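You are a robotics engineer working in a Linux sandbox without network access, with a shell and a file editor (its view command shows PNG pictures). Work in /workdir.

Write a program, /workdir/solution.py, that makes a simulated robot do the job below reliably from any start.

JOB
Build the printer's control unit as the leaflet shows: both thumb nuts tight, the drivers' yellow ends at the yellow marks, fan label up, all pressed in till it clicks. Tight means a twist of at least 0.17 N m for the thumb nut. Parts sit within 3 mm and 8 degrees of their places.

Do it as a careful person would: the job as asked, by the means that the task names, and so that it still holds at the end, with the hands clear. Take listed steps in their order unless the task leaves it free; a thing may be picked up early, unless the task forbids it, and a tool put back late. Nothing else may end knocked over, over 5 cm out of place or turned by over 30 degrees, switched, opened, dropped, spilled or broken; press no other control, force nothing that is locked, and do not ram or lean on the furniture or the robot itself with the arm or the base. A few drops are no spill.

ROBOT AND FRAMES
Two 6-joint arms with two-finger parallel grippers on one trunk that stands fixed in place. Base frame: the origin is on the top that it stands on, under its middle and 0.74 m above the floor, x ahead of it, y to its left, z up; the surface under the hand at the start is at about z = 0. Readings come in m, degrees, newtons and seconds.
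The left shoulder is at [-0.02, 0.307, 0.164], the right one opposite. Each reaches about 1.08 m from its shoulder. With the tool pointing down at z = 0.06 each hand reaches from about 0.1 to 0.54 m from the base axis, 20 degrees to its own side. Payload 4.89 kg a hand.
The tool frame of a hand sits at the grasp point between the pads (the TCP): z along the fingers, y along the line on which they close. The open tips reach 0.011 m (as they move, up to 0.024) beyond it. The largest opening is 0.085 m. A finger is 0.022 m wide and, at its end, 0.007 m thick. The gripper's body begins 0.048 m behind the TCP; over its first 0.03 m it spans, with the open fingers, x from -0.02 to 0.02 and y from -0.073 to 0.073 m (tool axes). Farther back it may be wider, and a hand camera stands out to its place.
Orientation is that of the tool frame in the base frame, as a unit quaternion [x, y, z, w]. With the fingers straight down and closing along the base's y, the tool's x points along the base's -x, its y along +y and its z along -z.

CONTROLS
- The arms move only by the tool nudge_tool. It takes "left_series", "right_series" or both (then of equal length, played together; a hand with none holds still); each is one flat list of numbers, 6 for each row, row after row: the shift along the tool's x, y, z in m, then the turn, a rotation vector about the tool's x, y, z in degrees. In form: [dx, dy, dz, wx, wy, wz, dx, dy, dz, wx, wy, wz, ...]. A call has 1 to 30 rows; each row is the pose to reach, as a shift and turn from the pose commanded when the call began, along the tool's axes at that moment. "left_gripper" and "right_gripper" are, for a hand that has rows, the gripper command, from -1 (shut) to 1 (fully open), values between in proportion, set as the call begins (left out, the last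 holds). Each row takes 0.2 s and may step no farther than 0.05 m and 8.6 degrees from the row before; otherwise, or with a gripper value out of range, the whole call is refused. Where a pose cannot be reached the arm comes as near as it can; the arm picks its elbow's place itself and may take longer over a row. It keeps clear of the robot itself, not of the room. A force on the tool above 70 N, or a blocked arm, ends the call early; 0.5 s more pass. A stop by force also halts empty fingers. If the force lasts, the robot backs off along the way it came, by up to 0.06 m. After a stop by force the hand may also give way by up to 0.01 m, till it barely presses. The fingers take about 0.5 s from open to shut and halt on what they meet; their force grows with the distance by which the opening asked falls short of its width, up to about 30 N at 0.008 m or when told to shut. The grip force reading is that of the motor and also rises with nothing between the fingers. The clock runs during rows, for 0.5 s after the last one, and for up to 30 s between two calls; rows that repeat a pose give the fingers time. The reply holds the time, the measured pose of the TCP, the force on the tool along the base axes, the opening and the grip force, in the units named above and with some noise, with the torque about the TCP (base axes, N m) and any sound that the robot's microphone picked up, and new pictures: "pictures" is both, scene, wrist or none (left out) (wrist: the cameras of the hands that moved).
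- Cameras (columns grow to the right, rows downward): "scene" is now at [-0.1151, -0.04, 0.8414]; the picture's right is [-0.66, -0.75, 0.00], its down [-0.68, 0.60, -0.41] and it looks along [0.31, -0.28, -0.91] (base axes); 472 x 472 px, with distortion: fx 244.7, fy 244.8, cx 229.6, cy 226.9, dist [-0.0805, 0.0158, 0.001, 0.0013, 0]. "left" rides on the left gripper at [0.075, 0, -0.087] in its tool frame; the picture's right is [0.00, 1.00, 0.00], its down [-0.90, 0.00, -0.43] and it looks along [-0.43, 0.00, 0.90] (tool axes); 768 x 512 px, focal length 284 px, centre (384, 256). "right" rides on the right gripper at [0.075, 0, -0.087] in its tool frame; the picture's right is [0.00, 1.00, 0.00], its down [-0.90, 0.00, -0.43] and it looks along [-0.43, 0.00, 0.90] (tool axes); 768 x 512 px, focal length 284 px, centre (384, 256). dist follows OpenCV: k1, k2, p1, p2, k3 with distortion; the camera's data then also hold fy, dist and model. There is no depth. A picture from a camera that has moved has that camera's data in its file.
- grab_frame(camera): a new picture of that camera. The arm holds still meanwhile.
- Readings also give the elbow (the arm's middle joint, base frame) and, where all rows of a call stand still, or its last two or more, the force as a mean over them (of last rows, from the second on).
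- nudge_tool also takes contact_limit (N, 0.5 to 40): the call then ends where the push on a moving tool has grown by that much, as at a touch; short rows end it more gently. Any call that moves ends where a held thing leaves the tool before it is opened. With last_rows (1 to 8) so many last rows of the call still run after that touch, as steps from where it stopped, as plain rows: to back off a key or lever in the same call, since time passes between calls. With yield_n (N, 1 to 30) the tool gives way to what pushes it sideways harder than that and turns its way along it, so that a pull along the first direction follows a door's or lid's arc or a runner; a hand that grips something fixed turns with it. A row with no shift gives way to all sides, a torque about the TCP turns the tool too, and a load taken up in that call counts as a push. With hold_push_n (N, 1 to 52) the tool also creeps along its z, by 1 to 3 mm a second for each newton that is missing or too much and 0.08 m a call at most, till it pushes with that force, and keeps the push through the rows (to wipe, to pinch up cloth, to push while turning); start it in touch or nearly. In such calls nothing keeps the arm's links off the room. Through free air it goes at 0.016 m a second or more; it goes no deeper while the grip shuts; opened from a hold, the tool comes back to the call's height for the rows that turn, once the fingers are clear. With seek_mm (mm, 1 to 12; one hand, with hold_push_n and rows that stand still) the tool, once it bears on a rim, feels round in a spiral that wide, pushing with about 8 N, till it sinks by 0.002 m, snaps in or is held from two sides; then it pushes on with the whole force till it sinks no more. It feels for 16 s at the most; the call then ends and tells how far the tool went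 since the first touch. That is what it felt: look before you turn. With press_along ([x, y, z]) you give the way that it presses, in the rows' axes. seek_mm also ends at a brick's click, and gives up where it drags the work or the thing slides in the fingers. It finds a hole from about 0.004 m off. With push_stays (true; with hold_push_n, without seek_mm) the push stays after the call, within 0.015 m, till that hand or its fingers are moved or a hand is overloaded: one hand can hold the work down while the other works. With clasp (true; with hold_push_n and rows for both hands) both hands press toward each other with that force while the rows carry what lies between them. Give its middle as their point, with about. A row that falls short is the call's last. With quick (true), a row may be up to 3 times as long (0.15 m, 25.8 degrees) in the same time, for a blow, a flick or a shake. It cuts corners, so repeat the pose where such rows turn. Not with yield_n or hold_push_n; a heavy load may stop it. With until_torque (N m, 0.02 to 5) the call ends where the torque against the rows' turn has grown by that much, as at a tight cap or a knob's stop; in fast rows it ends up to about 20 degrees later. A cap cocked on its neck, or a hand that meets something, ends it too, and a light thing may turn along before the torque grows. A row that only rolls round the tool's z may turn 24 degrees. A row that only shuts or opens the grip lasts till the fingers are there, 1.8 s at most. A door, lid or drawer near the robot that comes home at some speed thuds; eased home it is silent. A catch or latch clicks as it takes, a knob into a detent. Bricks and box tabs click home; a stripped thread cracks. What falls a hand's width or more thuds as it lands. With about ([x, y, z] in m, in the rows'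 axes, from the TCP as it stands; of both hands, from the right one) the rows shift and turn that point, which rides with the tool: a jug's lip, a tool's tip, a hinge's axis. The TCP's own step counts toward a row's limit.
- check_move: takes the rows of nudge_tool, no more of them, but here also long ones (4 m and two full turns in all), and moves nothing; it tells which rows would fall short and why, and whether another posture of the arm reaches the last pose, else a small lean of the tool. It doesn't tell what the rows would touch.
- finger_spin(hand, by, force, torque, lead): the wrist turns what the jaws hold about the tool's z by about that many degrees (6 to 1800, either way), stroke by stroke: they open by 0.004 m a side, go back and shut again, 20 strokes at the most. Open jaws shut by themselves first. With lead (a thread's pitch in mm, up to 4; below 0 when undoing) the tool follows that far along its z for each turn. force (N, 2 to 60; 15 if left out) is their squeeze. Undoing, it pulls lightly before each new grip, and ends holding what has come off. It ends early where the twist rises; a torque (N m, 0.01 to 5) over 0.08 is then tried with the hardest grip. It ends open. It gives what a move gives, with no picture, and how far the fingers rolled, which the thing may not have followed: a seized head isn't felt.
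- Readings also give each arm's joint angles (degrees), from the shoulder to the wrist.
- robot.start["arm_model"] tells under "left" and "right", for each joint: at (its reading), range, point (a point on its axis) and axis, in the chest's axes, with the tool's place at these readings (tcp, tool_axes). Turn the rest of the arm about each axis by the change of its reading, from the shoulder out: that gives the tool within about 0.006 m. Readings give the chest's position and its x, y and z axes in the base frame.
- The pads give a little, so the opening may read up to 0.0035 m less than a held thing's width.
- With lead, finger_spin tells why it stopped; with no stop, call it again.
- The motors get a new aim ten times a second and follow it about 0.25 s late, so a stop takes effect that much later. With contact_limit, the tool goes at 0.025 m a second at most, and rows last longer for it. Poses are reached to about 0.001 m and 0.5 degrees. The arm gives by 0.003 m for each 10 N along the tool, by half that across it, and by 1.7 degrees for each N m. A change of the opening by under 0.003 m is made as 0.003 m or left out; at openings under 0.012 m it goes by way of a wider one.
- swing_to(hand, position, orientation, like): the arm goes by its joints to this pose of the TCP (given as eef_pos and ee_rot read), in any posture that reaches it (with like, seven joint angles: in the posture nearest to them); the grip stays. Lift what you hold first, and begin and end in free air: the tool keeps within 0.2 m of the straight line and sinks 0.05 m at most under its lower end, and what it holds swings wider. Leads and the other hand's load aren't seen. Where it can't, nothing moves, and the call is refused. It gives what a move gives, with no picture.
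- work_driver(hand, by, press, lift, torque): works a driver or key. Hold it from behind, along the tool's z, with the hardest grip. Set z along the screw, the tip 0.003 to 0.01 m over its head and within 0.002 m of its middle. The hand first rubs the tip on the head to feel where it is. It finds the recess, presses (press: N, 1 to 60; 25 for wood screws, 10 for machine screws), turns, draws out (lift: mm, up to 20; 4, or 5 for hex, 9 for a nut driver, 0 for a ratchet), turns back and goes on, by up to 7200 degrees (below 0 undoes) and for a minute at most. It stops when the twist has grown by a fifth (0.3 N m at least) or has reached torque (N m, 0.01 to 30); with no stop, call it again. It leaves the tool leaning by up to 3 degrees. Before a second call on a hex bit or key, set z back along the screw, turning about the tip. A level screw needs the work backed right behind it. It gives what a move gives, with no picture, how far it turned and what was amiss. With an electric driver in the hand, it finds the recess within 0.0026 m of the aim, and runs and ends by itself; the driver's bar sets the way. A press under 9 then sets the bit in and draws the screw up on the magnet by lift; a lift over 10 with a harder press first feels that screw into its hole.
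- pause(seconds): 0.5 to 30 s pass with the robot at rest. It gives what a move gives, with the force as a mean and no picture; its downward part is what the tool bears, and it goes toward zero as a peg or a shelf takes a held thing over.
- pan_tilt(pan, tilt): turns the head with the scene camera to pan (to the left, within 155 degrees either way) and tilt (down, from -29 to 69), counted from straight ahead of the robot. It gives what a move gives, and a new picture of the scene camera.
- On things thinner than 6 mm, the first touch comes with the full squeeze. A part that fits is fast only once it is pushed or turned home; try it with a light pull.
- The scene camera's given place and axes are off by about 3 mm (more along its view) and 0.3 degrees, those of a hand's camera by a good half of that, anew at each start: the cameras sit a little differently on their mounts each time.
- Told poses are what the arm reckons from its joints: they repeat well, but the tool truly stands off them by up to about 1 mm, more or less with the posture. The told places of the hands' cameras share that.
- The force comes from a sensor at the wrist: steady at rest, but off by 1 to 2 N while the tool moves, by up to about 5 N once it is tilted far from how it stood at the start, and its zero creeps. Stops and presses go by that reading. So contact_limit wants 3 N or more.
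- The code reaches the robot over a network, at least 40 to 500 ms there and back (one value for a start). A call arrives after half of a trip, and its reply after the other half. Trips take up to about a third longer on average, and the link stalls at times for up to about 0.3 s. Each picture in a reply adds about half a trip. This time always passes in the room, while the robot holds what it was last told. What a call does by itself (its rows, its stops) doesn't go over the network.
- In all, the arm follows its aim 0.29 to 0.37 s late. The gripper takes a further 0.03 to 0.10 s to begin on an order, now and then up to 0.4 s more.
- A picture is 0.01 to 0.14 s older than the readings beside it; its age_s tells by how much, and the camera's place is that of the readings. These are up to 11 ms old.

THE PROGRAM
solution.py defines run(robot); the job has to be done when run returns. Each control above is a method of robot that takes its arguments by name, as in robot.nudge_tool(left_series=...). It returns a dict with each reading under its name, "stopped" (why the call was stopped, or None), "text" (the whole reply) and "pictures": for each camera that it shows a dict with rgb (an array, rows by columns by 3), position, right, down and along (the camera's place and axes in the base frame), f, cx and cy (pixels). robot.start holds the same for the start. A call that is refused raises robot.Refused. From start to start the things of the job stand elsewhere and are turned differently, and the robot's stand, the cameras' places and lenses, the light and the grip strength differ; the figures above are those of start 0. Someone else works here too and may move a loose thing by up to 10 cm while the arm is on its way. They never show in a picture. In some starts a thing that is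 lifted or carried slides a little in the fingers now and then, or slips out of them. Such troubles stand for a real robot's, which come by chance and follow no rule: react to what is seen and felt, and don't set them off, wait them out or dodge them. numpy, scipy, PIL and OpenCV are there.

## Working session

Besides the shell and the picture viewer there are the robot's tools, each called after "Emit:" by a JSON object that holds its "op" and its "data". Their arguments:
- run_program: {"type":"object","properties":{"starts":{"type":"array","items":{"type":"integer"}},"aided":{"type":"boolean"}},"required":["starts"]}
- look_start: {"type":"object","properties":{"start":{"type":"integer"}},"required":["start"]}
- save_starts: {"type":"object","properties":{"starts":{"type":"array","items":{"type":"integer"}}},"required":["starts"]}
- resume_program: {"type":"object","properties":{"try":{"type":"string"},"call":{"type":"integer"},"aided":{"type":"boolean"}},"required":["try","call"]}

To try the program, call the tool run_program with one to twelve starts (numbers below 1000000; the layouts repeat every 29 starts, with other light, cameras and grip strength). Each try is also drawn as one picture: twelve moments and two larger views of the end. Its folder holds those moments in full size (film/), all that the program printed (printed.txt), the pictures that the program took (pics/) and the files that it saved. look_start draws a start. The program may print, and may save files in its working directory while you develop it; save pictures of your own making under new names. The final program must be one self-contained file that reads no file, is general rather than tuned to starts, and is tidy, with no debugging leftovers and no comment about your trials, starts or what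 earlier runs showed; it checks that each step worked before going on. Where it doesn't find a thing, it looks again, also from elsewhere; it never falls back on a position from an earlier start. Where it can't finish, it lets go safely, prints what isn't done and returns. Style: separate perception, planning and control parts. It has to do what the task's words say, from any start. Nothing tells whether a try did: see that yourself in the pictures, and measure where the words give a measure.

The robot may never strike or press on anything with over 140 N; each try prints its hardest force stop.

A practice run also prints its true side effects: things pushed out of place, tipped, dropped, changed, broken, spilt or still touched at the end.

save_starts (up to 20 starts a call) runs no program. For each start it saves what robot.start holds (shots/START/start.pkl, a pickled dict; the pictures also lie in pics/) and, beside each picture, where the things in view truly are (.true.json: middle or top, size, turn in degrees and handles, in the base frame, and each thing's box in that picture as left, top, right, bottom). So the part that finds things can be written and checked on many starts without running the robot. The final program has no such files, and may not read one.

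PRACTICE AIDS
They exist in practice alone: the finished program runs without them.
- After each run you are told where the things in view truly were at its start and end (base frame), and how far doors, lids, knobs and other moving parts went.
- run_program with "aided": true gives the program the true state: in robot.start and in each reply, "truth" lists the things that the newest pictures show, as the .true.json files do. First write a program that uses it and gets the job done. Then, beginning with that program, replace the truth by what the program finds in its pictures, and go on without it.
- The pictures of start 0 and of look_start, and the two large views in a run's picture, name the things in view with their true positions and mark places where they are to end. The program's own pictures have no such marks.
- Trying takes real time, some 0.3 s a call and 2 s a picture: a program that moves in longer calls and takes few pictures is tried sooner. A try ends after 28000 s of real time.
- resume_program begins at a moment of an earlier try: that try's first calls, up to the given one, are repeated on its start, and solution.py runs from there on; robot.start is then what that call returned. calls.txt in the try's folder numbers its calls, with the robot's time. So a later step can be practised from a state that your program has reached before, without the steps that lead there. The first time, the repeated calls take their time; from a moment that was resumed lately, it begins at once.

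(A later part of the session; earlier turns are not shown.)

```bash
cd /workdir; cat src/30_fit.py src/34_colour.py
```

```text
# =============================================================================
# Perception: pictures, drawing shapes into them and fitting their poses
# =============================================================================

class Picture:
    """A pinhole picture with the pose of its camera (x right, y down, z along)."""

    def __init__(self, rgb, eye, focal, centre, usable=None):
        self.rgb, self.eye, self.focal, self.centre = rgb, eye, focal, np.asarray(centre, float)
        self.usable = np.ones(rgb.shape[:2], bool) if usable is None else usable
        self.size, self.balance = np.array(rgb.shape[1::-1]), None

    @classmethod
    def from_reply(cls, data):
        rgb, focal, centre = np.asarray(data['rgb']), data['f'], (data['cx'], data['cy'])
        usable = None
        if data.get('dist') is not None:
            lens = np.array([[focal, 0, centre[0]], [0, data.get('fy', focal), centre[1]], [0, 0, 1]])
            ideal = np.array([[focal, 0, centre[0]], [0, focal, centre[1]], [0, 0, 1]])
            u, v = cv2.initUndistortRectifyMap(lens, np.asarray(data['dist'], float), None, ideal,
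                                               rgb.shape[1::-1], cv2.CV_32FC1)
            usable = (u >= 0) & (v >= 0) & (u <= rgb.shape[1] - 1) & (v <= rgb.shape[0] - 1)
            rgb = cv2.remap(rgb, u, v, cv2.INTER_CUBIC, borderMode=cv2.BORDER_REPLICATE)
        eye = pose(data['position'], axes_from(data['along'], np.asarray(data['down'], float)))
        return cls(rgb, eye, focal, np.array(centre) - 0.5, usable)

    def reduced(self, factor):
        if factor == 1:
            return self
        size = self.size // factor
        cut = np.s_[:size[1] * factor, :size[0] * factor]
        rgb = cv2.resize(self.rgb[cut], size, interpolation=cv2.INTER_AREA)
        usable = cv2.resize(self.usable[cut] * np.uint8(255), size, interpolation=cv2.INTER_AREA)
        return Picture(rgb, self.eye, self.focal / factor, (self.centre + 0.5) / factor - 0.5, usable == 255)

    def project(self, points):
        local = apply(inverse(self.eye), points)
        return self.centre + self.focal * local[..., :2] / np.maximum(local[..., 2:], 5 * MM)

    def rays(self, pixels):
        local = (np.asarray(pixels) - self.centre) / self.focal
        return np.concatenate([local, np.ones_like(local[..., :1])], -1) @ self.eye[:3, :3].T

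    def on_level(self, pixels, z):
        """The points at height z that these pixels show."""
        rays = self.rays(pixels)
        return self.eye[:3, 3] + rays * (z - self.eye[2, 3]) / np.minimum(rays[..., 2:], -1e-3)

    def shows(self, points):
        pixels = np.round(self.project(points)).astype(int)
        inside = np.all((pixels >= 0) & (pixels < self.size), -1)
        pixels = np.clip(pixels, 0, self.size - 1)
        return inside & self.usable[pixels[..., 1], pixels[..., 0]]

    def window(self, shape, frame, margin, clip=True):
        """Left, top, right and bottom of the pixels round a shape."""
        pixels = self.project(apply(frame, shape.vertices))
        low = np.floor(pixels.min(0)).astype(int) - margin
        high = np.ceil(pixels.max(0)).astype(int) + margin + 1
        if clip:
            low, high = np.clip(low, 0, self.size), np.clip(high, 0, self.size)
        return (*low, *high)

    def draw(self, shape, frame, window, fine=1):
        """Shade numbers and inverse depths of a shape, with fine x fine samples a pixel."""
        left, top, right, bottom = window
        size = np.array([right - left, bottom - top]) * fine
        shades, nearness = np.zeros(size[::-1], np.uint16), np.zeros(size[::-1], np.float32)
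        local = inverse(self.eye) @ frame
        points, normals = apply(local, shape.vertices), shape.normals @ local[:3, :3].T
        offsets = np.sum(normals * apply(local, shape.anchors), 1)
        focal, centre = self.focal * fine, (self.centre - (left, top) + 0.5) * fine - 0.5
        near = 1 / np.maximum(points[:, 2], 5 * MM)
        pixels = centre + focal * points[:, :2] * near[:, None]
        columns = ((np.arange(size[0]) - centre[0]) / focal).astype(np.float32)
        rows = ((np.arange(size[1]) - centre[1]) / focal).astype(np.float32)[:, None]
        shown = np.flatnonzero(offsets < -1e-4)
        corners = pixels[shape.faces[shown]]
        low, high = np.maximum(corners.min(1), 0).astype(int), np.minimum(corners.max(1) + 2, size).astype(int)
        faces = zip(np.int32(np.round((corners - low[:, None]) * 16)), low.tolist(), high.tolist(),
                    (normals[shown] / offsets[shown, None]).tolist(), near[shape.faces[shown]].max(1).tolist(),
                    shape.shade_of[shown])
        for outline, (u0, v0), (u1, v1), (a, b, c), nearest, shade in faces:
            if u1 > u0 and v1 > v0:
                plane = np.minimum(a * columns[u0:u1] + (b * rows[v0:v1] + c), nearest)
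                plane *= cv2.fillConvexPoly(np.zeros(plane.shape, np.uint8), outline, 1, shift=4)
                so_far = nearness[v0:v1, u0:u1]
                shades[v0:v1, u0:u1][plane > so_far] = shade
                np.maximum(so_far, plane, out=so_far)
        return shades, nearness

    def covered_by(self, shape, frame, margin):
        """The pixels that show a shape or lie within a margin of it."""
        shades, _ = self.draw(shape, frame, (0, 0, *self.size))
        return cv2.dilate(shades, disc(margin)) > 0

    def without(self, shape, frame):
        """The picture with a shape left out."""
        picture = Picture(self.rgb, self.eye, self.focal, self.centre, self.usable & ~self.covered_by(shape, frame, 4))
        picture.balance = self.balance
        return picture

    def behind(self, spheres):
        """The pixels in which spheres, given as rows of (x, y, z, radius), hide what lies on the table."""
        rays = self.rays(np.moveaxis(np.indices(self.size // 4), 0, -1) * 4 + 1.5)
        rays /= np.linalg.norm(rays, axis=2, keepdims=True)
        hidden = np.zeros(rays.shape[:2], bool)
        for offset, radius in zip(spheres[:, :3] - self.eye[:3, 3], spheres[:, 3]):
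            along = rays @ offset
            inside = along ** 2 - offset @ offset + radius ** 2
            entry = self.eye[2, 3] + rays[..., 2] * (along - np.sqrt(np.abs(inside)))
            hidden |= (along > 0) & (inside > 0) & (entry > 25 * MM)
        return cv2.resize(np.uint8(hidden.T), self.size, interpolation=cv2.INTER_NEAREST) > 0


def blur(image, sigma):
    return cv2.GaussianBlur(image, (0, 0), sigma, borderType=cv2.BORDER_REPLICATE)


def local_mean(image, weight, sigma):
    return blur(image * weight[..., None], sigma) / (blur(weight, sigma)[..., None] + 1e-12)


class Overlay:
    """A shape drawn over a picture, each shade in the colour that the picture has there."""
    FINE, SOFTNESS, DETAIL = 3, 1.05, 3.0

    def __init__(self, picture, shape, frame):
        self.picture, self.shape = picture, shape
        self.window = left, top, right, bottom = picture.window(shape, frame, 9)
        self.empty = min(right - left, bottom - top) < 12
        if self.empty:
            return
        self.seen = blur(picture.rgb[top:bottom, left:right] / np.float32(255), 0.6)
        self.usable = picture.usable[top:bottom, left:right].astype(np.float32)
        fine, nearness = picture.draw(shape, frame, self.window, self.FINE)
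        middle = np.s_[self.FINE // 2::self.FINE, self.FINE // 2::self.FINE]
        self.shades = fine[middle]
        self.nearness = cv2.dilate(np.ascontiguousarray(nearness[middle]), np.ones((5, 5)))
        self.active = (self.nearness > 0) & (self.usable > 0)
        self.empty = self.active.sum() < 30
        if self.empty:
            return
        outside = self.usable * (self.nearness == 0)
        self.ground = local_mean(self.seen, outside + np.float32(1e-4) * self.usable, 2.5)
        self.colours = np.zeros((len(shape.materials), 3), np.float32)
        self.colours += self._shade_means(self.seen)
        for _ in range(2):
            self.colours = np.clip(self.colours + self._shade_means(self.seen - self.paint(fine)), 0, 1)
        self.painted = self.paint(fine)
        self.residual = self.detail(self.seen - self.painted)[self.active]

    def _shade_means(self, image):
        shades, weight, count = self.shades.ravel(), self.usable.ravel(), len(self.colours)
        sums = [np.bincount(shades, image[..., i].ravel() * weight, count) for i in range(3)]
        area = np.bincount(shades, weight, count)
        fallback = image[self.active].mean(0)
        return ((np.column_stack(sums) + 0.01 * fallback) / (area[:, None] + 0.01)).astype(np.float32)

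    def paint(self, fine):
        table = np.zeros((len(self.colours), 4), np.float32)
        table[1:, :3], table[0, 3] = self.colours[1:], 1
        layers = cv2.resize(np.take(table, fine, 0), self.seen.shape[1::-1], interpolation=cv2.INTER_AREA)
        layers = blur(layers, self.SOFTNESS)
        return layers[..., :3] + layers[..., 3:] * self.ground

    def detail(self, image):
        return image - local_mean(image, self.usable + np.float32(1e-4), self.DETAIL)

    def likeness(self):
        """How well the drawn edges match those in the picture, from -1 to 1."""
        if self.empty:
            return 0.0
        seen, painted = self.detail(self.seen)[self.active], self.detail(self.painted)[self.active]
        return float(np.sum(seen * painted) / np.sqrt(np.sum(seen ** 2) * np.sum(painted ** 2) + 1e-12))

    def slopes(self, twists, centre):
        """How the drawing changes under each of these twists of the shape."""
        rows, columns = np.nonzero(self.active)
        pixels = np.column_stack([columns + self.window[0], rows + self.window[1]])
        points = self.picture.eye[:3, 3] + self.picture.rays(pixels) / self.nearness[self.active][:, None]
        along_u = cv2.Sobel(self.painted, -1, 1, 0, ksize=1, scale=0.5)[self.active]
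        along_v = cv2.Sobel(self.painted, -1, 0, 1, ksize=1, scale=0.5)[self.active]
        change, out = np.zeros_like(self.seen), []
        for twist in twists:
            moved = points + 1e-5 * (twist[:3] + np.cross(twist[3:], points - centre))
            flow = (self.picture.project(moved) - pixels) / 1e-5
            change[self.active] = -along_u * flow[:, :1] - along_v * flow[:, 1:]
            out.append(self.detail(change)[self.active].ravel())
        return np.column_stack(out).astype(float)

    def weights(self):
        size = np.sum(self.residual ** 2, 1)
        scale = max(2.5 * np.mean(size), 1e-5)
        return np.repeat(1 / (scale + size), 3)


def freedoms(rotation, shifts, turns):
    """Twists along and about three axes, each as large as is to be expected (mm, degrees)."""
    twists = np.zeros((6, 6))
    twists[:3, :3] = (rotation * shifts).T * MM
    twists[3:, 3:] = (rotation * turns).T * DEG
    return twists[np.any(twists, 1)]


ON_TABLE = freedoms(np.eye(3), (8, 8, 0), (0, 0, 12))
ON_SUPPORT = freedoms(np.eye(3), (8, 8, 1.5), (0.15, 0.15, 12))


def fit_pose(shape, pictures, guess, twists, reductions=(2, 1), rounds=6):
    """Move a shape along the given twists till its edges lie on those in the pictures.

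    Returns the pose and its likeness.
    """
    centre, amounts, frame, overlays = apply(guess, shape.centre), np.zeros(len(twists)), guess, []
    for factor in reductions:
        views = [picture.reduced(factor) for picture in pictures]
        for _ in range(rounds):
            overlays = [Overlay(view, shape, frame) for view in views]
            normal, pull, sweep = np.eye(len(twists)), -amounts, 0.0
            for overlay in overlays:
                if not overlay.empty:
                    slopes = overlay.slopes(twists, centre)
                    weighted = slopes.T * overlay.weights() / 4
                    normal, pull = normal + weighted @ slopes, pull + weighted @ overlay.residual.ravel()
            step = 1.3 * np.linalg.solve(normal, pull)
            amounts = amounts + step
            before, frame = frame, twisted(guess, amounts @ twists, centre)
            for view in views:
                moves = view.project(apply(frame, shape.vertices)) - view.project(apply(before, shape.vertices))
                sweep = max(sweep, np.abs(moves).max())
            if sweep < 0.08:
                break
    return frame, float(np.mean([overlay.likeness() for overlay in overlays]))


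# =============================================================================
# Perception: colours, and searching for parts by them
# =============================================================================

class Colour(namedtuple('Colour', 'red blue light saturation hue shading')):
    """Two opponent chromas, the log of the lightness, and three spreads."""

    def density(self, tones):
        axis = unit((self.red, self.blue)).tolist()
        red, blue, light = tones[..., 0] - self.red, tones[..., 1] - self.blue, tones[..., 2] - self.light
        squares = (((red * axis[0] + blue * axis[1]) / self.saturation) ** 2
                   + ((blue * axis[0] - red * axis[1]) / self.hue) ** 2 + (light / self.shading) ** 2)
        return np.exp(-np.minimum(squares, 80) / 2) / ((2 * np.pi) ** 1.5 * self.saturation * self.hue * self.shading)


MAT = Colour(-0.25, 0.11, -0.95, 0.025, 0.02, 0.2)
TABLE_COLOURS = (MAT, Colour(-0.22, 0.08, -1.3, 0.03, 0.025, 0.25), Colour(-0.17, 0.04, -1.65, 0.04, 0.03, 0.35),
                 Colour(0.25, -0.155, -0.52, 0.05, 0.02, 0.1), Colour(0.35, -0.22, -0.82, 0.04, 0.02, 0.17),
                 Colour(0.39, -0.245, -1.3, 0.045, 0.02, 0.3), Colour(0.28, -0.105, -1.12, 0.055, 0.016, 0.25))
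MATERIAL_COLOURS = {
    'black': Colour(0.01, -0.01, -2.2, 0.12, 0.1, 0.65), 'white': Colour(0.01, -0.01, -0.45, 0.06, 0.045, 0.35),
    'steel': Colour(0.01, -0.01, -0.95, 0.07, 0.05, 0.5), 'brass': Colour(0.39, -0.37, -1.25, 0.24, 0.05, 0.45),
    'yellow': Colour(0.53, -0.6, -0.9, 0.25, 0.05, 0.35), 'copper': Colour(0.29, -0.25, -1.25, 0.25, 0.13, 0.5),
    'orange': Colour(0.9, -0.29, -1.25, 0.3, 0.06, 0.4), 'red': Colour(1.3, -0.07, -1.35, 0.3, 0.05, 0.35),
    'green': Colour(-0.35, -0.43, -1.4, 0.15, 0.06, 0.55), 'pcb': Colour(-0.37, -0.42, -1.8, 0.24, 0.1, 0.45),
    'blue': Colour(-0.66, 0.57, -1.25, 0.18, 0.05, 0.4), 'navy': Colour(-0.6, 0.52, -1.15, 0.25, 0.07, 0.6),
    'purple': Colour(-0.07, 0.41, -1.15, 0.15, 0.08, 0.45)}
ANY_COLOUR = 0.1


def tones_of(rgb):
    red, green, blue = np.moveaxis(rgb * np.float32((1, 1, 1.07)) / 255, -1, 0)
    light = (red + green + blue) / 3 + 0.03
    return np.stack([0.87 * (red - (green + blue) / 2) / light, 0.75 * (blue - green) / light, np.log(light)], -1)


def table_density(tones):
    return sum(colour.density(tones) for colour in TABLE_COLOURS) / len(TABLE_COLOURS)


class WhiteBalance:
    """The colour cast of a camera, taken from the picture that has shown most of the mat."""

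    def __init__(self):
        self.cast, self.support = np.zeros(3, np.float32), 50

    def learn(self, picture):
        offsets = (tones_of(picture.rgb[::6, ::6])[picture.usable[::6, ::6]] - MAT[:3]) * (1, 1, 0)
        cast = np.zeros(3)
        for radius in (0.11, 0.08, 0.05, 0.04, 0.03):
            near = np.linalg.norm(offsets - cast, axis=1) < radius
            cast = offsets[near].sum(0) / max(near.sum(), 1)
        if near.sum() > self.support:
            self.cast, self.support = np.float32(cast), near.sum()


class Colouring:
    """What the colours of a picture's pixels say they show. `colours` are indices into a palette."""

    def __init__(self, picture):
        codes = (blur(picture.rgb, 0.5) // 2) @ np.int32((1 << 14, 1 << 7, 1))
        palette, colours = np.unique(np.where(picture.usable, codes, -1), return_inverse=True)
        self.picture, self.colours, self.known = picture, np.int32(colours).reshape(codes.shape), {}
        self.is_real = palette >= 0
        self.tones = tones_of(np.float32(palette[:, None] >> (14, 7, 0) & 127) * 2 + 0.5) - picture.balance.cast
        sample = self.tones[self.colours[picture.usable][::37]]
        exposures = np.linspace(-0.5, 0.5, 11)
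        fits = [np.log(table_density(sample - UP * exposure) + ANY_COLOUR).sum() - 50 * abs(exposure)
                for exposure in exposures]
        self.tones[:, 2] -= exposures[np.argmax(fits)]
        self.table = table_density(self.tones) * self.is_real
        self.anything = (0.2 * self.table + ANY_COLOUR
                         + sum(colour.density(self.tones) for colour in MATERIAL_COLOURS.values()) / 16)

    def evidence(self, material):
        """The log odds of each colour for a material against all else; for the table they are at most 0."""
        if material not in self.known:
            if material in MATERIAL_COLOURS:
                odds = np.log((MATERIAL_COLOURS[material].density(self.tones) + ANY_COLOUR / 4) / self.anything)
                odds = np.clip(odds, np.where(self.table > 4 * ANY_COLOUR, -2.5, -1.2), 2)
            else:
                odds = np.clip(np.log((self.table + 1e-9) / self.anything), -1.8, 0)
            self.known[material] = np.float32(odds * self.is_real)
        return self.known[material]

    def bare(self):
        """The pixels that surely show bare table."""
        bare = np.uint8(self.table > 4 * ANY_COLOUR)[self.colours]
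        bare = cv2.morphologyEx(cv2.medianBlur(bare, 3), cv2.MORPH_OPEN, disc(3))
        return cv2.erode(cv2.dilate(bare, disc(2)), disc(3)) > 0

    def scores(self, shape, frame, shifts):
        """The evidence for a shape with bare table round it, in square metres, at each shift."""
        picture, centre = self.picture, apply(frame, shape.centre)
        window = picture.window(shape, frame, 5)
        if min(window[2] - window[0], window[3] - window[1]) < 8:
            return np.zeros(len(shifts))
        shades, _ = picture.draw(shape, frame, window)
        near = cv2.dilate(shades, disc(4)) > 0
        stride = int(np.sqrt(near.sum() / 450)) + 1
        rows, columns = np.nonzero(near[::stride, ::stride])
        shades = shades[rows * stride, columns * stride]
        moves = np.round(picture.project(centre + shifts) - picture.project(centre)).astype(int)
        columns = np.clip(columns[:, None] * stride + window[0] + moves[:, 0], 0, picture.size[0] - 1)
        rows = np.clip(rows[:, None] * stride + window[1] + moves[:, 1], 0, picture.size[1] - 1)
        colours, materials = self.colours.take(rows * picture.size[0] + columns), shape.materials[shades]
        total = sum(self.evidence(material).take(colours[materials == material]).sum(0)
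                    for material in set(shape.materials))
        return total * (stride * apply(inverse(picture.eye), centre)[2] / picture.focal) ** 2

    def match(self, shape, frame):
        """How well a shape's colours agree with the picture, and how much of the table round it
        is bare; both up to 1."""
        picture = self.picture
        rim = int(9 * MM * picture.focal / distance(picture.eye, frame)) + 3
        left, top, right, bottom = window = picture.window(shape, frame, rim)
        if min(right - left, bottom - top) < 8:
            return 0.0, 0.0
        cut = np.s_[top:bottom, left:right]
        shades, usable, colours = picture.draw(shape, frame, window)[0], picture.usable[cut], self.colours[cut]
        values = [self.evidence(material)[colours[(shape.materials == material)[shades] & usable]]
                  for material in set(shape.materials) & set(MATERIAL_COLOURS)]
        weight = sum(np.sqrt(len(value)) for value in values)
        agreement = sum(value.sum() / np.sqrt(max(len(value), 1)) for value in values) / (2 * weight + 10)
        around = (cv2.dilate(shades, disc(rim)) > 0) & (cv2.dilate(shades, disc(2)) == 0) & usable
        shown = min(1.3 * np.sum(usable & (shades > 0)) / (np.sum(shades > 0) + 1), 1)
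        return shown * agreement, shown * np.sum(self.table[colours[around]] > ANY_COLOUR) / (around.sum() + 1)


class Sighting(namedtuple('Sighting', 'kind frame likeness agreement bareness')):
    @property
    def worth(self):
        unusual = self.frame[2, 2] < (0.9 if self.kind.is_squat else -0.5)
        return self.likeness + self.agreement + self.bareness - 0.2 * unusual

    @property
    def is_convincing(self):
        return self.likeness > (0.4 if self.kind.is_large else 0.55) and self.agreement > 0 and self.worth > 1.6


def likely_poses(kind, colourings, place, reach, count):
    """The resting poses near a place (x, y, z) for which the colours speak most."""
    steps = np.linspace(-reach, reach, 2 * int(min(reach / (1.7 * MM), 8)) + 1)
    shifts = np.array([(x, y, 0) for x in steps for y in steps])
    found = []
    for rest in kind.rests:
        period = 2 * np.pi / (len(kind.twins) if rest[2, 2] > 0.99 else 1)
        options = []
        for yaw in np.arange(0, period - 1e-6, (10 if kind.is_large else 20) * DEG):
            frame = flat_pose(*place, yaw) @ rest
            frame[:2, 3] += place[:2] - apply(frame, kind.shape.centre)[:2]
            scores = sum(colouring.scores(kind.shape, frame, shifts) for colouring in colourings)
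            options.append((scores.max(), shifted(frame, shifts[np.argmax(scores)])))
        found += [option for i, option in enumerate(options)
                  if option[0] >= max(options[i - 1][0], options[(i + 1) % len(options)][0])]
    found.sort(key=lambda option: (not (kind.is_squat and option[1][2, 2] > 0.99), -option[0]))
    return [frame for _, frame in found[:count]]


def sight(kind, colourings, guess):
    """Fit a part from a guess, and judge the result by its edges and its colours."""
    pictures = [colouring.picture for colouring in colourings]
    size = max(kind.shape.radius * p.focal / distance(p.eye, guess) for p in pictures)
    twists = ON_SUPPORT if kind.is_large else ON_TABLE
    frame, likeness = fit_pose(kind.marks, pictures, guess, twists, [f for f in (4, 2) if size > 11 * f] + [1])
    return Sighting(kind, frame, likeness, *np.mean([c.match(kind.shape, frame) for c in colourings], 0))


def search(kind, colourings, place, reach, count=4):
    """The best sighting of a part near a place."""
    sightings = [sight(kind, colourings, frame) for frame in likely_poses(kind, colourings, place, reach, count)]
    return max(sightings, key=lambda sighting: sighting.worth)
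```

```bash
cd /workdir; cat src/20_models.py
```

```text
# =============================================================================
# The kit: shapes (mm, origin under the middle), handles and places
# =============================================================================

def placed(pieces, frame):
    """The pieces shifted and turned about z by a frame."""
    return [Piece(piece.material, piece.outline @ frame[:2, :2].T + frame[:2, 3],
                  piece.z0 + frame[2, 3], piece.z1 + frame[2, 3]) for piece in pieces]


def pin_headers(spacing, count, top):
    pieces = []
    for x in (-spacing / 2, spacing / 2):
        pieces += block('black', x, 0, 2.5, 2.54 * count, 5.9, top)
        for i in range(count):
            pieces += block('brass', x, (i - (count - 1) / 2) * 2.54, 1, 1, 0, 5.9)
    return pieces


def driver_pieces():
    return (pin_headers(12.7, 8, 8) + block('purple', 0, 0, 15.2, 20.7, 8, 9.6)
            + block('navy', 0, 2.5, 12, 12, 9.6, 23.6) + block('yellow', 0, -7.15, 9.7, 5.3, 9.6, 14.6))


def relay_pieces():
    return pin_headers(14, 4, 8.1) + block('white', 0, 0, 19.6, 15.7, 8.1, 24)


def radio_pieces():
    return (pin_headers(21, 8, 8.3) + block('black pcb', 0, 0, 24, 22, 8.3, 10)
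            + block('steel', 0, 0, 16.6, 16.4, 10, 19.4) + rod('brass nut', 0, 0, 3, 19.4, 23, 6)
            + rod('black antenna', 0, 0, 4.4, 23, 37.5))


def terminal_pieces():
    pieces = block('green', 0, 0, 18.6, 12.6, 7, 20.8) + block('green plug', 0, 0, 15.2, 8.5, 0, 7)
    for x in (-4.5, 4.5):
        pieces += rod('black', x, 0, 2, 20.8, 20.9, 8)
        pieces += block('copper', x, -4.6, 4.2, 1.6, 20.8, 21.6) + block('copper', x, 4.6, 4.2, 1.6, 20.8, 21.6)
    return pieces


def fuse_pieces(colour):
    return (block(colour, 0, 0, 5, 18.8, 6.8, 19)
            + block('steel', 0, -4.7, 0.8, 5.3, 0, 6.8) + block('steel', 0, 4.7, 0.8, 5.3, 0, 6.8))


def nut_pieces():
    return (rod('brass', 0, 0, 11.8, 8, 18, 24) + rod('brass collar', 0, 0, 7, 0, 8)
            + rod('black', 0, 0, 3, 18, 18.1))


def fan_pieces():
    pieces = (block('black', 0, 0, 50, 50, 0, 15) + rod('black well', 0, 0, 23.1, 15, 15.05, 24)
              + block('black', 0, 0, 46, 2.6, 15, 15.1) + block('black', 0, 0, 2.6, 46, 15, 15.1)
              + rod('white', 0, 0, 10.4, 15, 15.2, 24))
    for x, y in itertools.product((-20, 20), repeat=2):
        pieces += rod('black hole', x, y, 3, 15, 15.05)
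    return pieces


def bridge_pieces():
    pieces = block('orange', 0, 0, 52, 128, 50, 54) + rod('open', 0, 0, 14, 54, 54.05, 16)
    for side in (-1, 1):
        pieces += block('orange', 0, side * 62, 52, 4, 8.3, 50) + block('orange', 0, side * 62, 39, 4, 0, 8.3)
        pieces += block('orange', side * 24.5, 0, 3, 120, 42, 50)
    for x, y in itertools.product((-20, 20), repeat=2):
        pieces += rod('orange peg', x, y, 2.6, 54, 64, 8)
    return pieces


HOLDER_XS = (-20.1, 20.1)


def stand_pieces():
    pieces = block('steel', 0, 0, 72, 40, 0, 4.3)
    for x in HOLDER_XS:
        pieces += socket('steel holder', x, 0, 8.4, 22.5, 4.3, 12, 2.3) + block('black', x, 0, 2.4, 17, 4.3, 9)
    return pieces


DRIVER_XS, TERMINAL_XS = (-64, -34.5, -5, 24.5, 54), (-46, -17, 12)
STUDS, POSTS = ((-78, -43), (78, 43)), ((-78, 16), (78, -43))
BOARD_TOP, SOCKET_TOP = 2, 10.2
BOARD_ON_CHASSIS = pose(np.array([-50, 0, 13.3]) * MM)


def board_pieces():
    def slots(x, y, spacing, length):
        return sum((socket('black', x + side * spacing / 2, y, 5, length, BOARD_TOP, SOCKET_TOP, 0.9)
                    for side in (-1, 1)), [])

    pieces = block('pcb', 0, 0, 170, 100, 0, BOARD_TOP) + slots(-52, -2, 14, 13.7) + slots(52, -2, 21, 23.2)
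    for x, y in STUDS + POSTS:
        pieces += rod('brass', x, y, 5.55, BOARD_TOP, 2.05, 16) + rod('open', x, y, 2.7, BOARD_TOP, 2.1)
    for x in DRIVER_XS:
        pieces += slots(x, 31, 12.7, 23.3) + block('yellow', x, 15.6, 12, 4.8, BOARD_TOP, 2.05)
    for x in TERMINAL_XS:
        pieces += socket('green', x, -36, 20, 14, BOARD_TOP, SOCKET_TOP, 1.5)
    for colour, x in (('red', 39), ('blue', 62)):
        pieces += block(colour, x, -34, 17, 29, BOARD_TOP, 2.05)
        pieces += socket('black', x, -34, 6, 19.7, BOARD_TOP, SOCKET_TOP, 0.9)
    pieces += block('steel', 2.5, -3.1, 34, 16, BOARD_TOP, 5)
    for fin in range(8):
        pieces += block('steel', 2.5 + (fin - 3.5) * 4.6, -3.1, 1.8, 16, 5, 27.7)
    return pieces


def fixture_pieces():
    """The studs, posts, bridge sockets and printed outline, in the frame of the seated board."""
    pieces = []
    for x, y in STUDS + POSTS:
        pieces += rod('brass', x, y, 4.8, -9, 0) + rod('steel', x, y, 2.3, 0, 13 if (x, y) in STUDS else 6, 8)
    for side in (-1, 1):
        pieces += socket('orange', 0, side * 62.5, 47, 10.2, -9, 1, 1.5)
        pieces += block('steel line', 0, side * 49.7, 166, 0.8, -9, -8.95)
        pieces += block('steel line', side * 84.8, 0, 0.8, 96, -9, -8.95)
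    return pieces


def chassis_pieces():
    return (block('steel', 0, 0, 304, 144.6, 0, 4) + placed(fixture_pieces(), BOARD_ON_CHASSIS)
            + block('steel supply', 107.2, 7.7, 70.5, 112.2, 4, 40) + block('white', 107.7, -20.5, 60.6, 43.2, 40, 40.05)
            + block('black', 107.5, -53, 58, 10, 4, 17))


def grounded(shape, rotation):
    """The pose in which a turned shape touches the table, with its centre of mass over the origin."""
    x, y, _ = rotation @ shape.mass_centre
    return pose((-x, -y, -np.min(shape.vertices @ rotation[2])), rotation)


def resting_poses(shape, lying):
    """The ways in which a shape can lie: upright, in the given turns (axis, degrees) and however
    else its outline allows."""
    turns = [(0, 0)] + [(axis, angle * DEG) for axis, angle in lying]
    for axis in (0, 1):
        plane = [1 - axis, 2]
        hull = cv2.convexHull(np.float32(shape.vertices[:, plane] / MM))[:, 0] * MM
        for a, b in zip(hull, np.roll(hull, -1, 0)):
            along, up = unit(b - a), np.zeros(3)
            foot = np.dot(shape.mass_centre[plane] - a, along)
            up[plane] = unit(shape.mass_centre[plane] - a - foot * along)
            if 2 * MM < foot < np.linalg.norm(b - a) - 2 * MM:
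                turns.append((axis, np.arctan2(up[1] - up[0], up[2])))
    return [grounded(shape, turn(axis, angle)) for axis, angle in turns]


def stands_firmly(shape, rest):
    """Whether a shape that rests like this would come back from a lean of 12 degrees."""
    points, height = apply(rest, shape.vertices), apply(rest, shape.mass_centre)[2]
    feet = cv2.convexHull(np.float32(points[points[:, 2] < 2 * MM, :2] / MM))
    return cv2.pointPolygonTest(feet, (0, 0), True) * MM > height * np.tan(12 * DEG)


Handle = namedtuple('Handle', 'axis low high')


def handles(axes, x, y, width, depth, z0, z1):
    """A box (mm) that the fingers may pinch along each of the named axes."""
    low, high = np.array([x - width / 2, y - depth / 2, z0]), np.array([x + width / 2, y + depth / 2, z1])
    return [Handle('xy'.index(axis), low * MM, high * MM) for axis in axes]


Fit = namedtuple('Fit', 'travel catch floor top spread')


def fit(travel, catch, floor, top, spread=0):
    """How a part goes into its place, in mm: how far it sinks in all, under what height it is surely
    in, how high above its foot the fingers stay, and how high and far apart they can press on it."""
    return Fit(*np.multiply((travel, catch, floor, top, spread), MM))


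class Kind:
    """A kind of part; it looks the same in `symmetry` turns about its z."""

    def __init__(self, name, colour, pieces, grips=(), symmetry=1, fit=None, lying=(), marks=None):
        self.name, self.colour, self.shape, self.handles, self.fit = name, colour, Shape(pieces), grips, fit
        self.marks = Shape(marks) if marks else self.shape
        size = self.shape.high - self.shape.low
        self.is_large, self.is_squat = self.shape.radius > 40 * MM, size[2] < 0.8 * min(size[:2])
        self.twins = [flat_pose(0, 0, 0, 2 * np.pi * i / symmetry) for i in range(symmetry)]
        self.rests = []
        for rest in resting_poses(self.shape, lying):
            if all((rest @ twin)[2, :3] @ other[2, :3] < 0.95 for twin in self.twins for other in self.rests):
                self.rests.append(rest)
        if self.is_large and self.is_squat:
            del self.rests[1:]
        self.firm_rests = [rest for rest in self.rests if stands_firmly(self.shape, rest)]

    def rest_of(self, frame):
        """The resting pose that is most like a pose on the table."""
        return max((rest @ twin for rest in self.rests for twin in self.twins),
                   key=lambda rest: round(rest[2, :3] @ frame[2, :3], 3))

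    def nearest_twin(self, frame, other):
        return min((frame @ twin for twin in self.twins), key=lambda twin: angle_between(twin, other))

    def settled(self, frame):
        """The pose that a part comes to rest in when it is let go on the table like this."""
        toppling = Rotation.align_vectors([UP], [frame[:3, :3] @ self.rest_of(frame)[2, :3]])[0].as_matrix()
        return shifted(grounded(self.shape, toppling @ frame[:3, :3]), apply(frame, self.shape.mass_centre) * (1, 1, 0))


BOARD = Kind('board', 'pcb', board_pieces(), handles('yx', 2.5, -3.1, 34, 16, 12, 27.7), 1, fit(13, 3, 13, 27.7))
NUT = Kind('thumb nut', 'brass', nut_pieces(), handles('x', 0, 0, 23.6, 23.6, 8, 18), 12, fit(11, 7, 10.3, 18))
DRIVER = Kind('driver', 'navy', driver_pieces(),
              handles('x', 0, 2.5, 12, 12, 9.6, 23.6) + handles('y', 0, 0, 15.2, 20.7, 5.9, 9.6),
              1, fit(5.9, 3.7, 10, 23.6))
RADIO = Kind('radio', 'black', radio_pieces(),
             handles('xy', 0, 0, 16.6, 16.4, 10, 19.4) + handles('x', 0, 0, 24, 21, 5.9, 10),
             2, fit(5.9, 3.7, 10.3, 19.4, 12), [(0, 100)])
RELAY = Kind('relay', 'white', relay_pieces(), handles('xy', 0, 0, 19.6, 15.7, 8.1, 24), 2, fit(5.9, 3.7, 9, 24))
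TERMINAL = Kind('terminal block', 'green', terminal_pieces(), handles('xy', 0, 0, 18.6, 12.6, 7, 20.8),
                2, fit(7, 4.4, 9.5, 21.2))
FUSES = RED_FUSE, BLUE_FUSE = [
    Kind(colour + ' fuse', colour, fuse_pieces(colour), handles('xy', 0, 0, 5, 18.8, 6.8, 19),
         2, fit(6.8, 4.2, 8, 19)) for colour in ('red', 'blue')]
BRIDGE = Kind('fan bridge', 'orange', bridge_pieces(),
              handles('x', 0, 0, 52, 24, 42, 54) + handles('y', 0, -62, 52, 4, 8.3, 42)
              + handles('y', 0, 62, 52, 4, 8.3, 42), 2, fit(8.3, 4.8, 12, 54, 34))
FAN = Kind('fan', 'black', fan_pieces(), handles('xy', 0, 0, 50, 50, 0, 15), 4, fit(10, 6, 3, 15, 42))
STAND = Kind('fuse stand', 'steel', stand_pieces(), symmetry=2)
HOLDERS = [pose(np.array([x, 0, 5.2]) * MM) for x in HOLDER_XS]


class Step:
    """A part and its seat on the chassis, given in the frame of the seated board (mm)."""

    def __init__(self, kind, x, y, z):
        self.kind, self.seat = kind, BOARD_ON_CHASSIS @ pose(np.array([x, y, z]) * MM)


LEAFLET = ([Step(BOARD, 0, 0, 0)] + [Step(NUT, x, y, BOARD_TOP) for x, y in STUDS]
           + [Step(DRIVER, x, 31, SOCKET_TOP - 5.9) for x in DRIVER_XS]
           + [Step(RADIO, 52, -2, SOCKET_TOP - 5.9), Step(RELAY, -52, -2, SOCKET_TOP - 5.9)]
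           + [Step(TERMINAL, x, -36, SOCKET_TOP - 7) for x in TERMINAL_XS]
           + [Step(RED_FUSE, 39, -34, SOCKET_TOP - 6.8), Step(BLUE_FUSE, 62, -34, SOCKET_TOP - 6.8)]
           + [Step(BRIDGE, 0, 0, -7.3), Step(FAN, 0, 0, 46.7)])
KIT = [step.kind for step in LEAFLET]


def unit_kind(steps):
    """The chassis with the parts of these steps on it."""
    parts = [piece for step in steps for piece in placed(step.kind.shape.pieces, step.seat)
             if step.kind is BOARD or piece.z1 > BOARD_ON_CHASSIS[2, 3] + (SOCKET_TOP + 0.1) * MM]
    marks = [piece for piece in fixture_pieces() if not (parts and piece.material == 'steel line')]
    return Kind('chassis', 'steel', chassis_pieces() + parts, marks=placed(marks, BOARD_ON_CHASSIS) + parts)


# =============================================================================
# The robot: gripper geometry and arm kinematics
# =============================================================================

PAD_WIDTH, PAD_LENGTH, PAD_THICKNESS, PAD_CORNER, FULL_GAP = 22 * MM, 37.5 * MM, 6.5 * MM, 3.5 * MM, 85 * MM
SIDEWAYS = pose(rotation=np.array([[0, 0, 1], [1, 0, 0], [0, 1, 0]]))
FACE_ON = pose(rotation=np.array([[0, 1, 0], [0, 0, 1], [1, 0, 0]]))


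def fingertip_reach(gap):
    """How far the fingertips stand beyond the TCP at this opening."""
    return np.sqrt(0.0575 ** 2 - (0.037 - (FULL_GAP - gap) / 2) ** 2) - 0.033


def pad_outline(tip):
    """The face of a pad as (z, x) corners in the tool frame."""
    half, c = PAD_WIDTH / 2, PAD_CORNER
    side = [(tip - PAD_LENGTH, half), (tip - c, half), (tip - 0.3 * c, half - 0.3 * c), (tip, half - c)]
    return np.array([(z, -x) for z, x in side] + side[::-1])


def pads_shape(gap):
    """Both pads, to be drawn at tool @ FACE_ON."""
    outline, pieces = pad_outline(fingertip_reach(gap)), []
    for side in (-1, 1):
        for material, depths in (('pad', (0, 1.3 * MM)), ('finger', (1.3 * MM, PAD_THICKNESS))):
            pieces.append(Piece(f'{material} {side}', outline, *sorted(side * (gap / 2 + np.array(depths)))))
    return Shape(pieces)


def linkage_shape(gap):
    """The links that carry the pads and, after them, the palm; to be drawn at tool @ SIDEWAYS."""
    inner, tip = gap / 2 / MM, fingertip_reach(gap) / MM
    knuckle = 68 if inner < 30 else 72
    outlines = [(8, [(inner + 6, tip - 5), (inner + 11, tip - 9), (inner + 14, tip - 22), (inner + 14, tip - 40),
                     (inner + 6, tip - 40)]),
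                (14, [(inner, tip - 37), (inner + 11, tip - 36), (inner + 27, tip - 43), (inner + 27, tip - 56),
                      (inner, tip - 50)]),
                (14, [(inner + 20, tip - 44), (inner + 33, tip - 47), (knuckle, -68), (knuckle - 2, -96), (42, -96)]),
                (20, [(inner + 5, tip - 41), (inner + 17, tip - 44), (20, -86), (5, -82), (inner + 2, tip - 50)]),
                (20, [(0, -48), (25, -50), (42, -80), (0, -96)])]
    return Shape([Piece('link', cv2.convexHull(np.float32(outline) * np.float32((side, 1)))[:, 0] * MM,
                        -half * MM, half * MM) for half, outline in outlines for side in (-1, 1)])


def edge_points(shape, spacing):
    """Points along all edges of a shape."""
    points = []
    for piece in shape.pieces:
        rim = np.vstack([np.linspace(a, b, int(np.linalg.norm(b - a) / spacing) + 1, endpoint=False)
                         for a, b in zip(piece.outline, np.roll(piece.outline, -1, 0))])
        for z in np.linspace(piece.z0, piece.z1, int((piece.z1 - piece.z0) / spacing) + 2):
            corners = rim if z in (piece.z0, piece.z1) else piece.outline
            points.append(np.column_stack([corners, np.full(len(corners), z)]))
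    return np.vstack(points)


def housing_points():
    """The gripper's housing, the camera on its stalk and the box opposite, in the tool frame."""
    pieces = block('box', -44, 0, 28, 28, -121, -87) + block('stalk', 55, 0, 36, 10, -125, -108)
    for z in range(-105, -280, -25):
        pieces += rod('housing', 0, 0, 38, z - 12, z, 20)
    camera = apply(pose((0.08, 0, -0.101), turn(1, -25 * DEG)),
                   edge_points(Shape(block('camera', 0, 0, 24, 24, -12, 12)), 9 * MM))
    return np.vstack([edge_points(Shape(pieces), 13 * MM), camera])


@functools.cache
def gripper_points(gap_mm):
    """Points on the fingers, and points on the rest of the gripper, in the tool frame."""
    links = linkage_shape(gap_mm * MM).pieces
    fingers = [apply(FACE_ON, edge_points(pads_shape(gap_mm * MM), 2.5 * MM)),
               apply(SIDEWAYS, edge_points(Shape(links[:2]), 5 * MM))]
    return np.vstack(fingers), np.vstack([apply(SIDEWAYS, edge_points(Shape(links[2:]), 8 * MM)), housing_points()])


class Chain:
    """The kinematics of one arm, with its elbow up and its wrist not flipped."""
    UPPER, FORE, DROP, OFFSET, TOOL = 0.425, 0.392, 0.1, 0.134, 0.242

    def __init__(self, name, start):
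        model = start['arm_model'][name]
        self.side = 1 if name == 'right' else -1
        self.shoulder = np.add(start['chest position'], model['point'][0])
        self.limits = np.delete(model['range'], 2, 0) * DEG
        self.flange = np.array([[-1, 0, 0], [0, 0, self.side], [0, self.side, 0]])

    def _joints_in_plane(self, q):
        """The elbow, the forearm's end and the wrist centre as (outward, sideways, up)."""
        pitch = q[1] + q[2] - q[3]
        elbow = self.UPPER * np.array([np.sin(q[1]), 0, np.cos(q[1])])
        end = elbow + self.FORE * np.array([np.sin(q[1] + q[2]), 0, np.cos(q[1] + q[2])])
        return elbow, end, end + (self.DROP * np.cos(pitch), self.side * self.OFFSET, -self.DROP * np.sin(pitch))

    def tool(self, q):
        plane = turn(2, self.side * q[0])
        rotation = plane @ turn(1, q[1] + q[2] - q[3]) @ turn(0, -self.side * q[4]) @ turn(1, q[5]) @ self.flange
        wrist = self.shoulder + plane @ self._joints_in_plane(q)[2]
        return pose(wrist + self.TOOL * rotation[:, 2], rotation)

    def solve(self, frame, margin=0.0):
        """The joint angles for a pose of the tool, or None."""
        wrist = frame[:3, 3] - self.TOOL * frame[:3, 2] - self.shoulder
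        outward_squared = wrist[0] ** 2 + wrist[1] ** 2 - self.OFFSET ** 2
        if outward_squared < 0.07 ** 2:
            return None
        outward = np.sqrt(outward_squared)
        heading = wrap(np.arctan2(wrist[1], wrist[0]) - np.arctan2(self.side * self.OFFSET, outward))
        local = turn(2, -heading) @ frame[:3, :3]
        bend, pitch = np.arccos(np.clip(self.side * local[1, 2], -1, 1)), np.arctan2(-local[0, 2], -local[2, 2])
        x, z = outward - self.DROP * np.cos(pitch), wrist[2] + self.DROP * np.sin(pitch)
        cosine = (x * x + z * z - self.UPPER ** 2 - self.FORE ** 2) / (2 * self.UPPER * self.FORE)
        if not -0.93 < cosine < 0.95 or not 15 * DEG < bend < 165 * DEG:
            return None
        elbow = np.arccos(cosine)
        lift = np.arctan2(x, z) - np.arctan2(self.FORE * np.sin(elbow), self.UPPER + self.FORE * cosine)
        roll = (turn(1, pitch) @ turn(0, -self.side * bend)).T @ local @ self.flange.T
        q = np.array([self.side * heading, lift, elbow, (lift + elbow - pitch + np.pi / 2) % (2 * np.pi) - np.pi / 2,
                      bend, np.arctan2(roll[0, 2], roll[0, 0])])
        return q if np.all(q > self.limits[:, 0] + margin) and np.all(q < self.limits[:, 1] - margin) else None

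    def spheres(self, q):
        """Rows of (x, y, z, radius) round the base and upper arm, the forearm, the wrist and the hand."""
        def row(a, b, count, radius):
            share = np.arange(count)[:, None] / (count - 1)
            return np.column_stack([a + share * np.subtract(b, a), np.full(count, radius)])

        def moved(frame, *rows):
            rows = np.vstack(rows)
            return np.column_stack([apply(frame, rows[:, :3]), rows[:, 3]])

        elbow, end, wrist = self._joints_in_plane(q)
        plane, aside = pose(self.shoulder, turn(2, self.side * q[0])), np.array([0, self.side * self.OFFSET, 0])
        return (moved(plane, row((0, 0, -0.16), (0, 0, 0), 5, 0.064), row(0.4 * aside, 1.15 * aside, 3, 0.068),
                      row(aside, elbow + aside, 10, 0.068)),
                moved(plane, row(elbow, end, 10, 0.06)),
                moved(plane, row(end, end + aside, 4, 0.058), row(end + aside, wrist, 3, 0.05)),
                moved(self.tool(q), row((0, 0, -0.27), (0, 0, -0.11), 5, 0.045),
                      [(0.08, 0, -0.1, 0.048), (-0.045, 0, -0.1, 0.036)],
                      row((0, -0.062, -0.085), (0, -0.046, 0), 3, 0.034),
                      row((0, 0.062, -0.085), (0, 0.046, 0), 3, 0.034)))
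```

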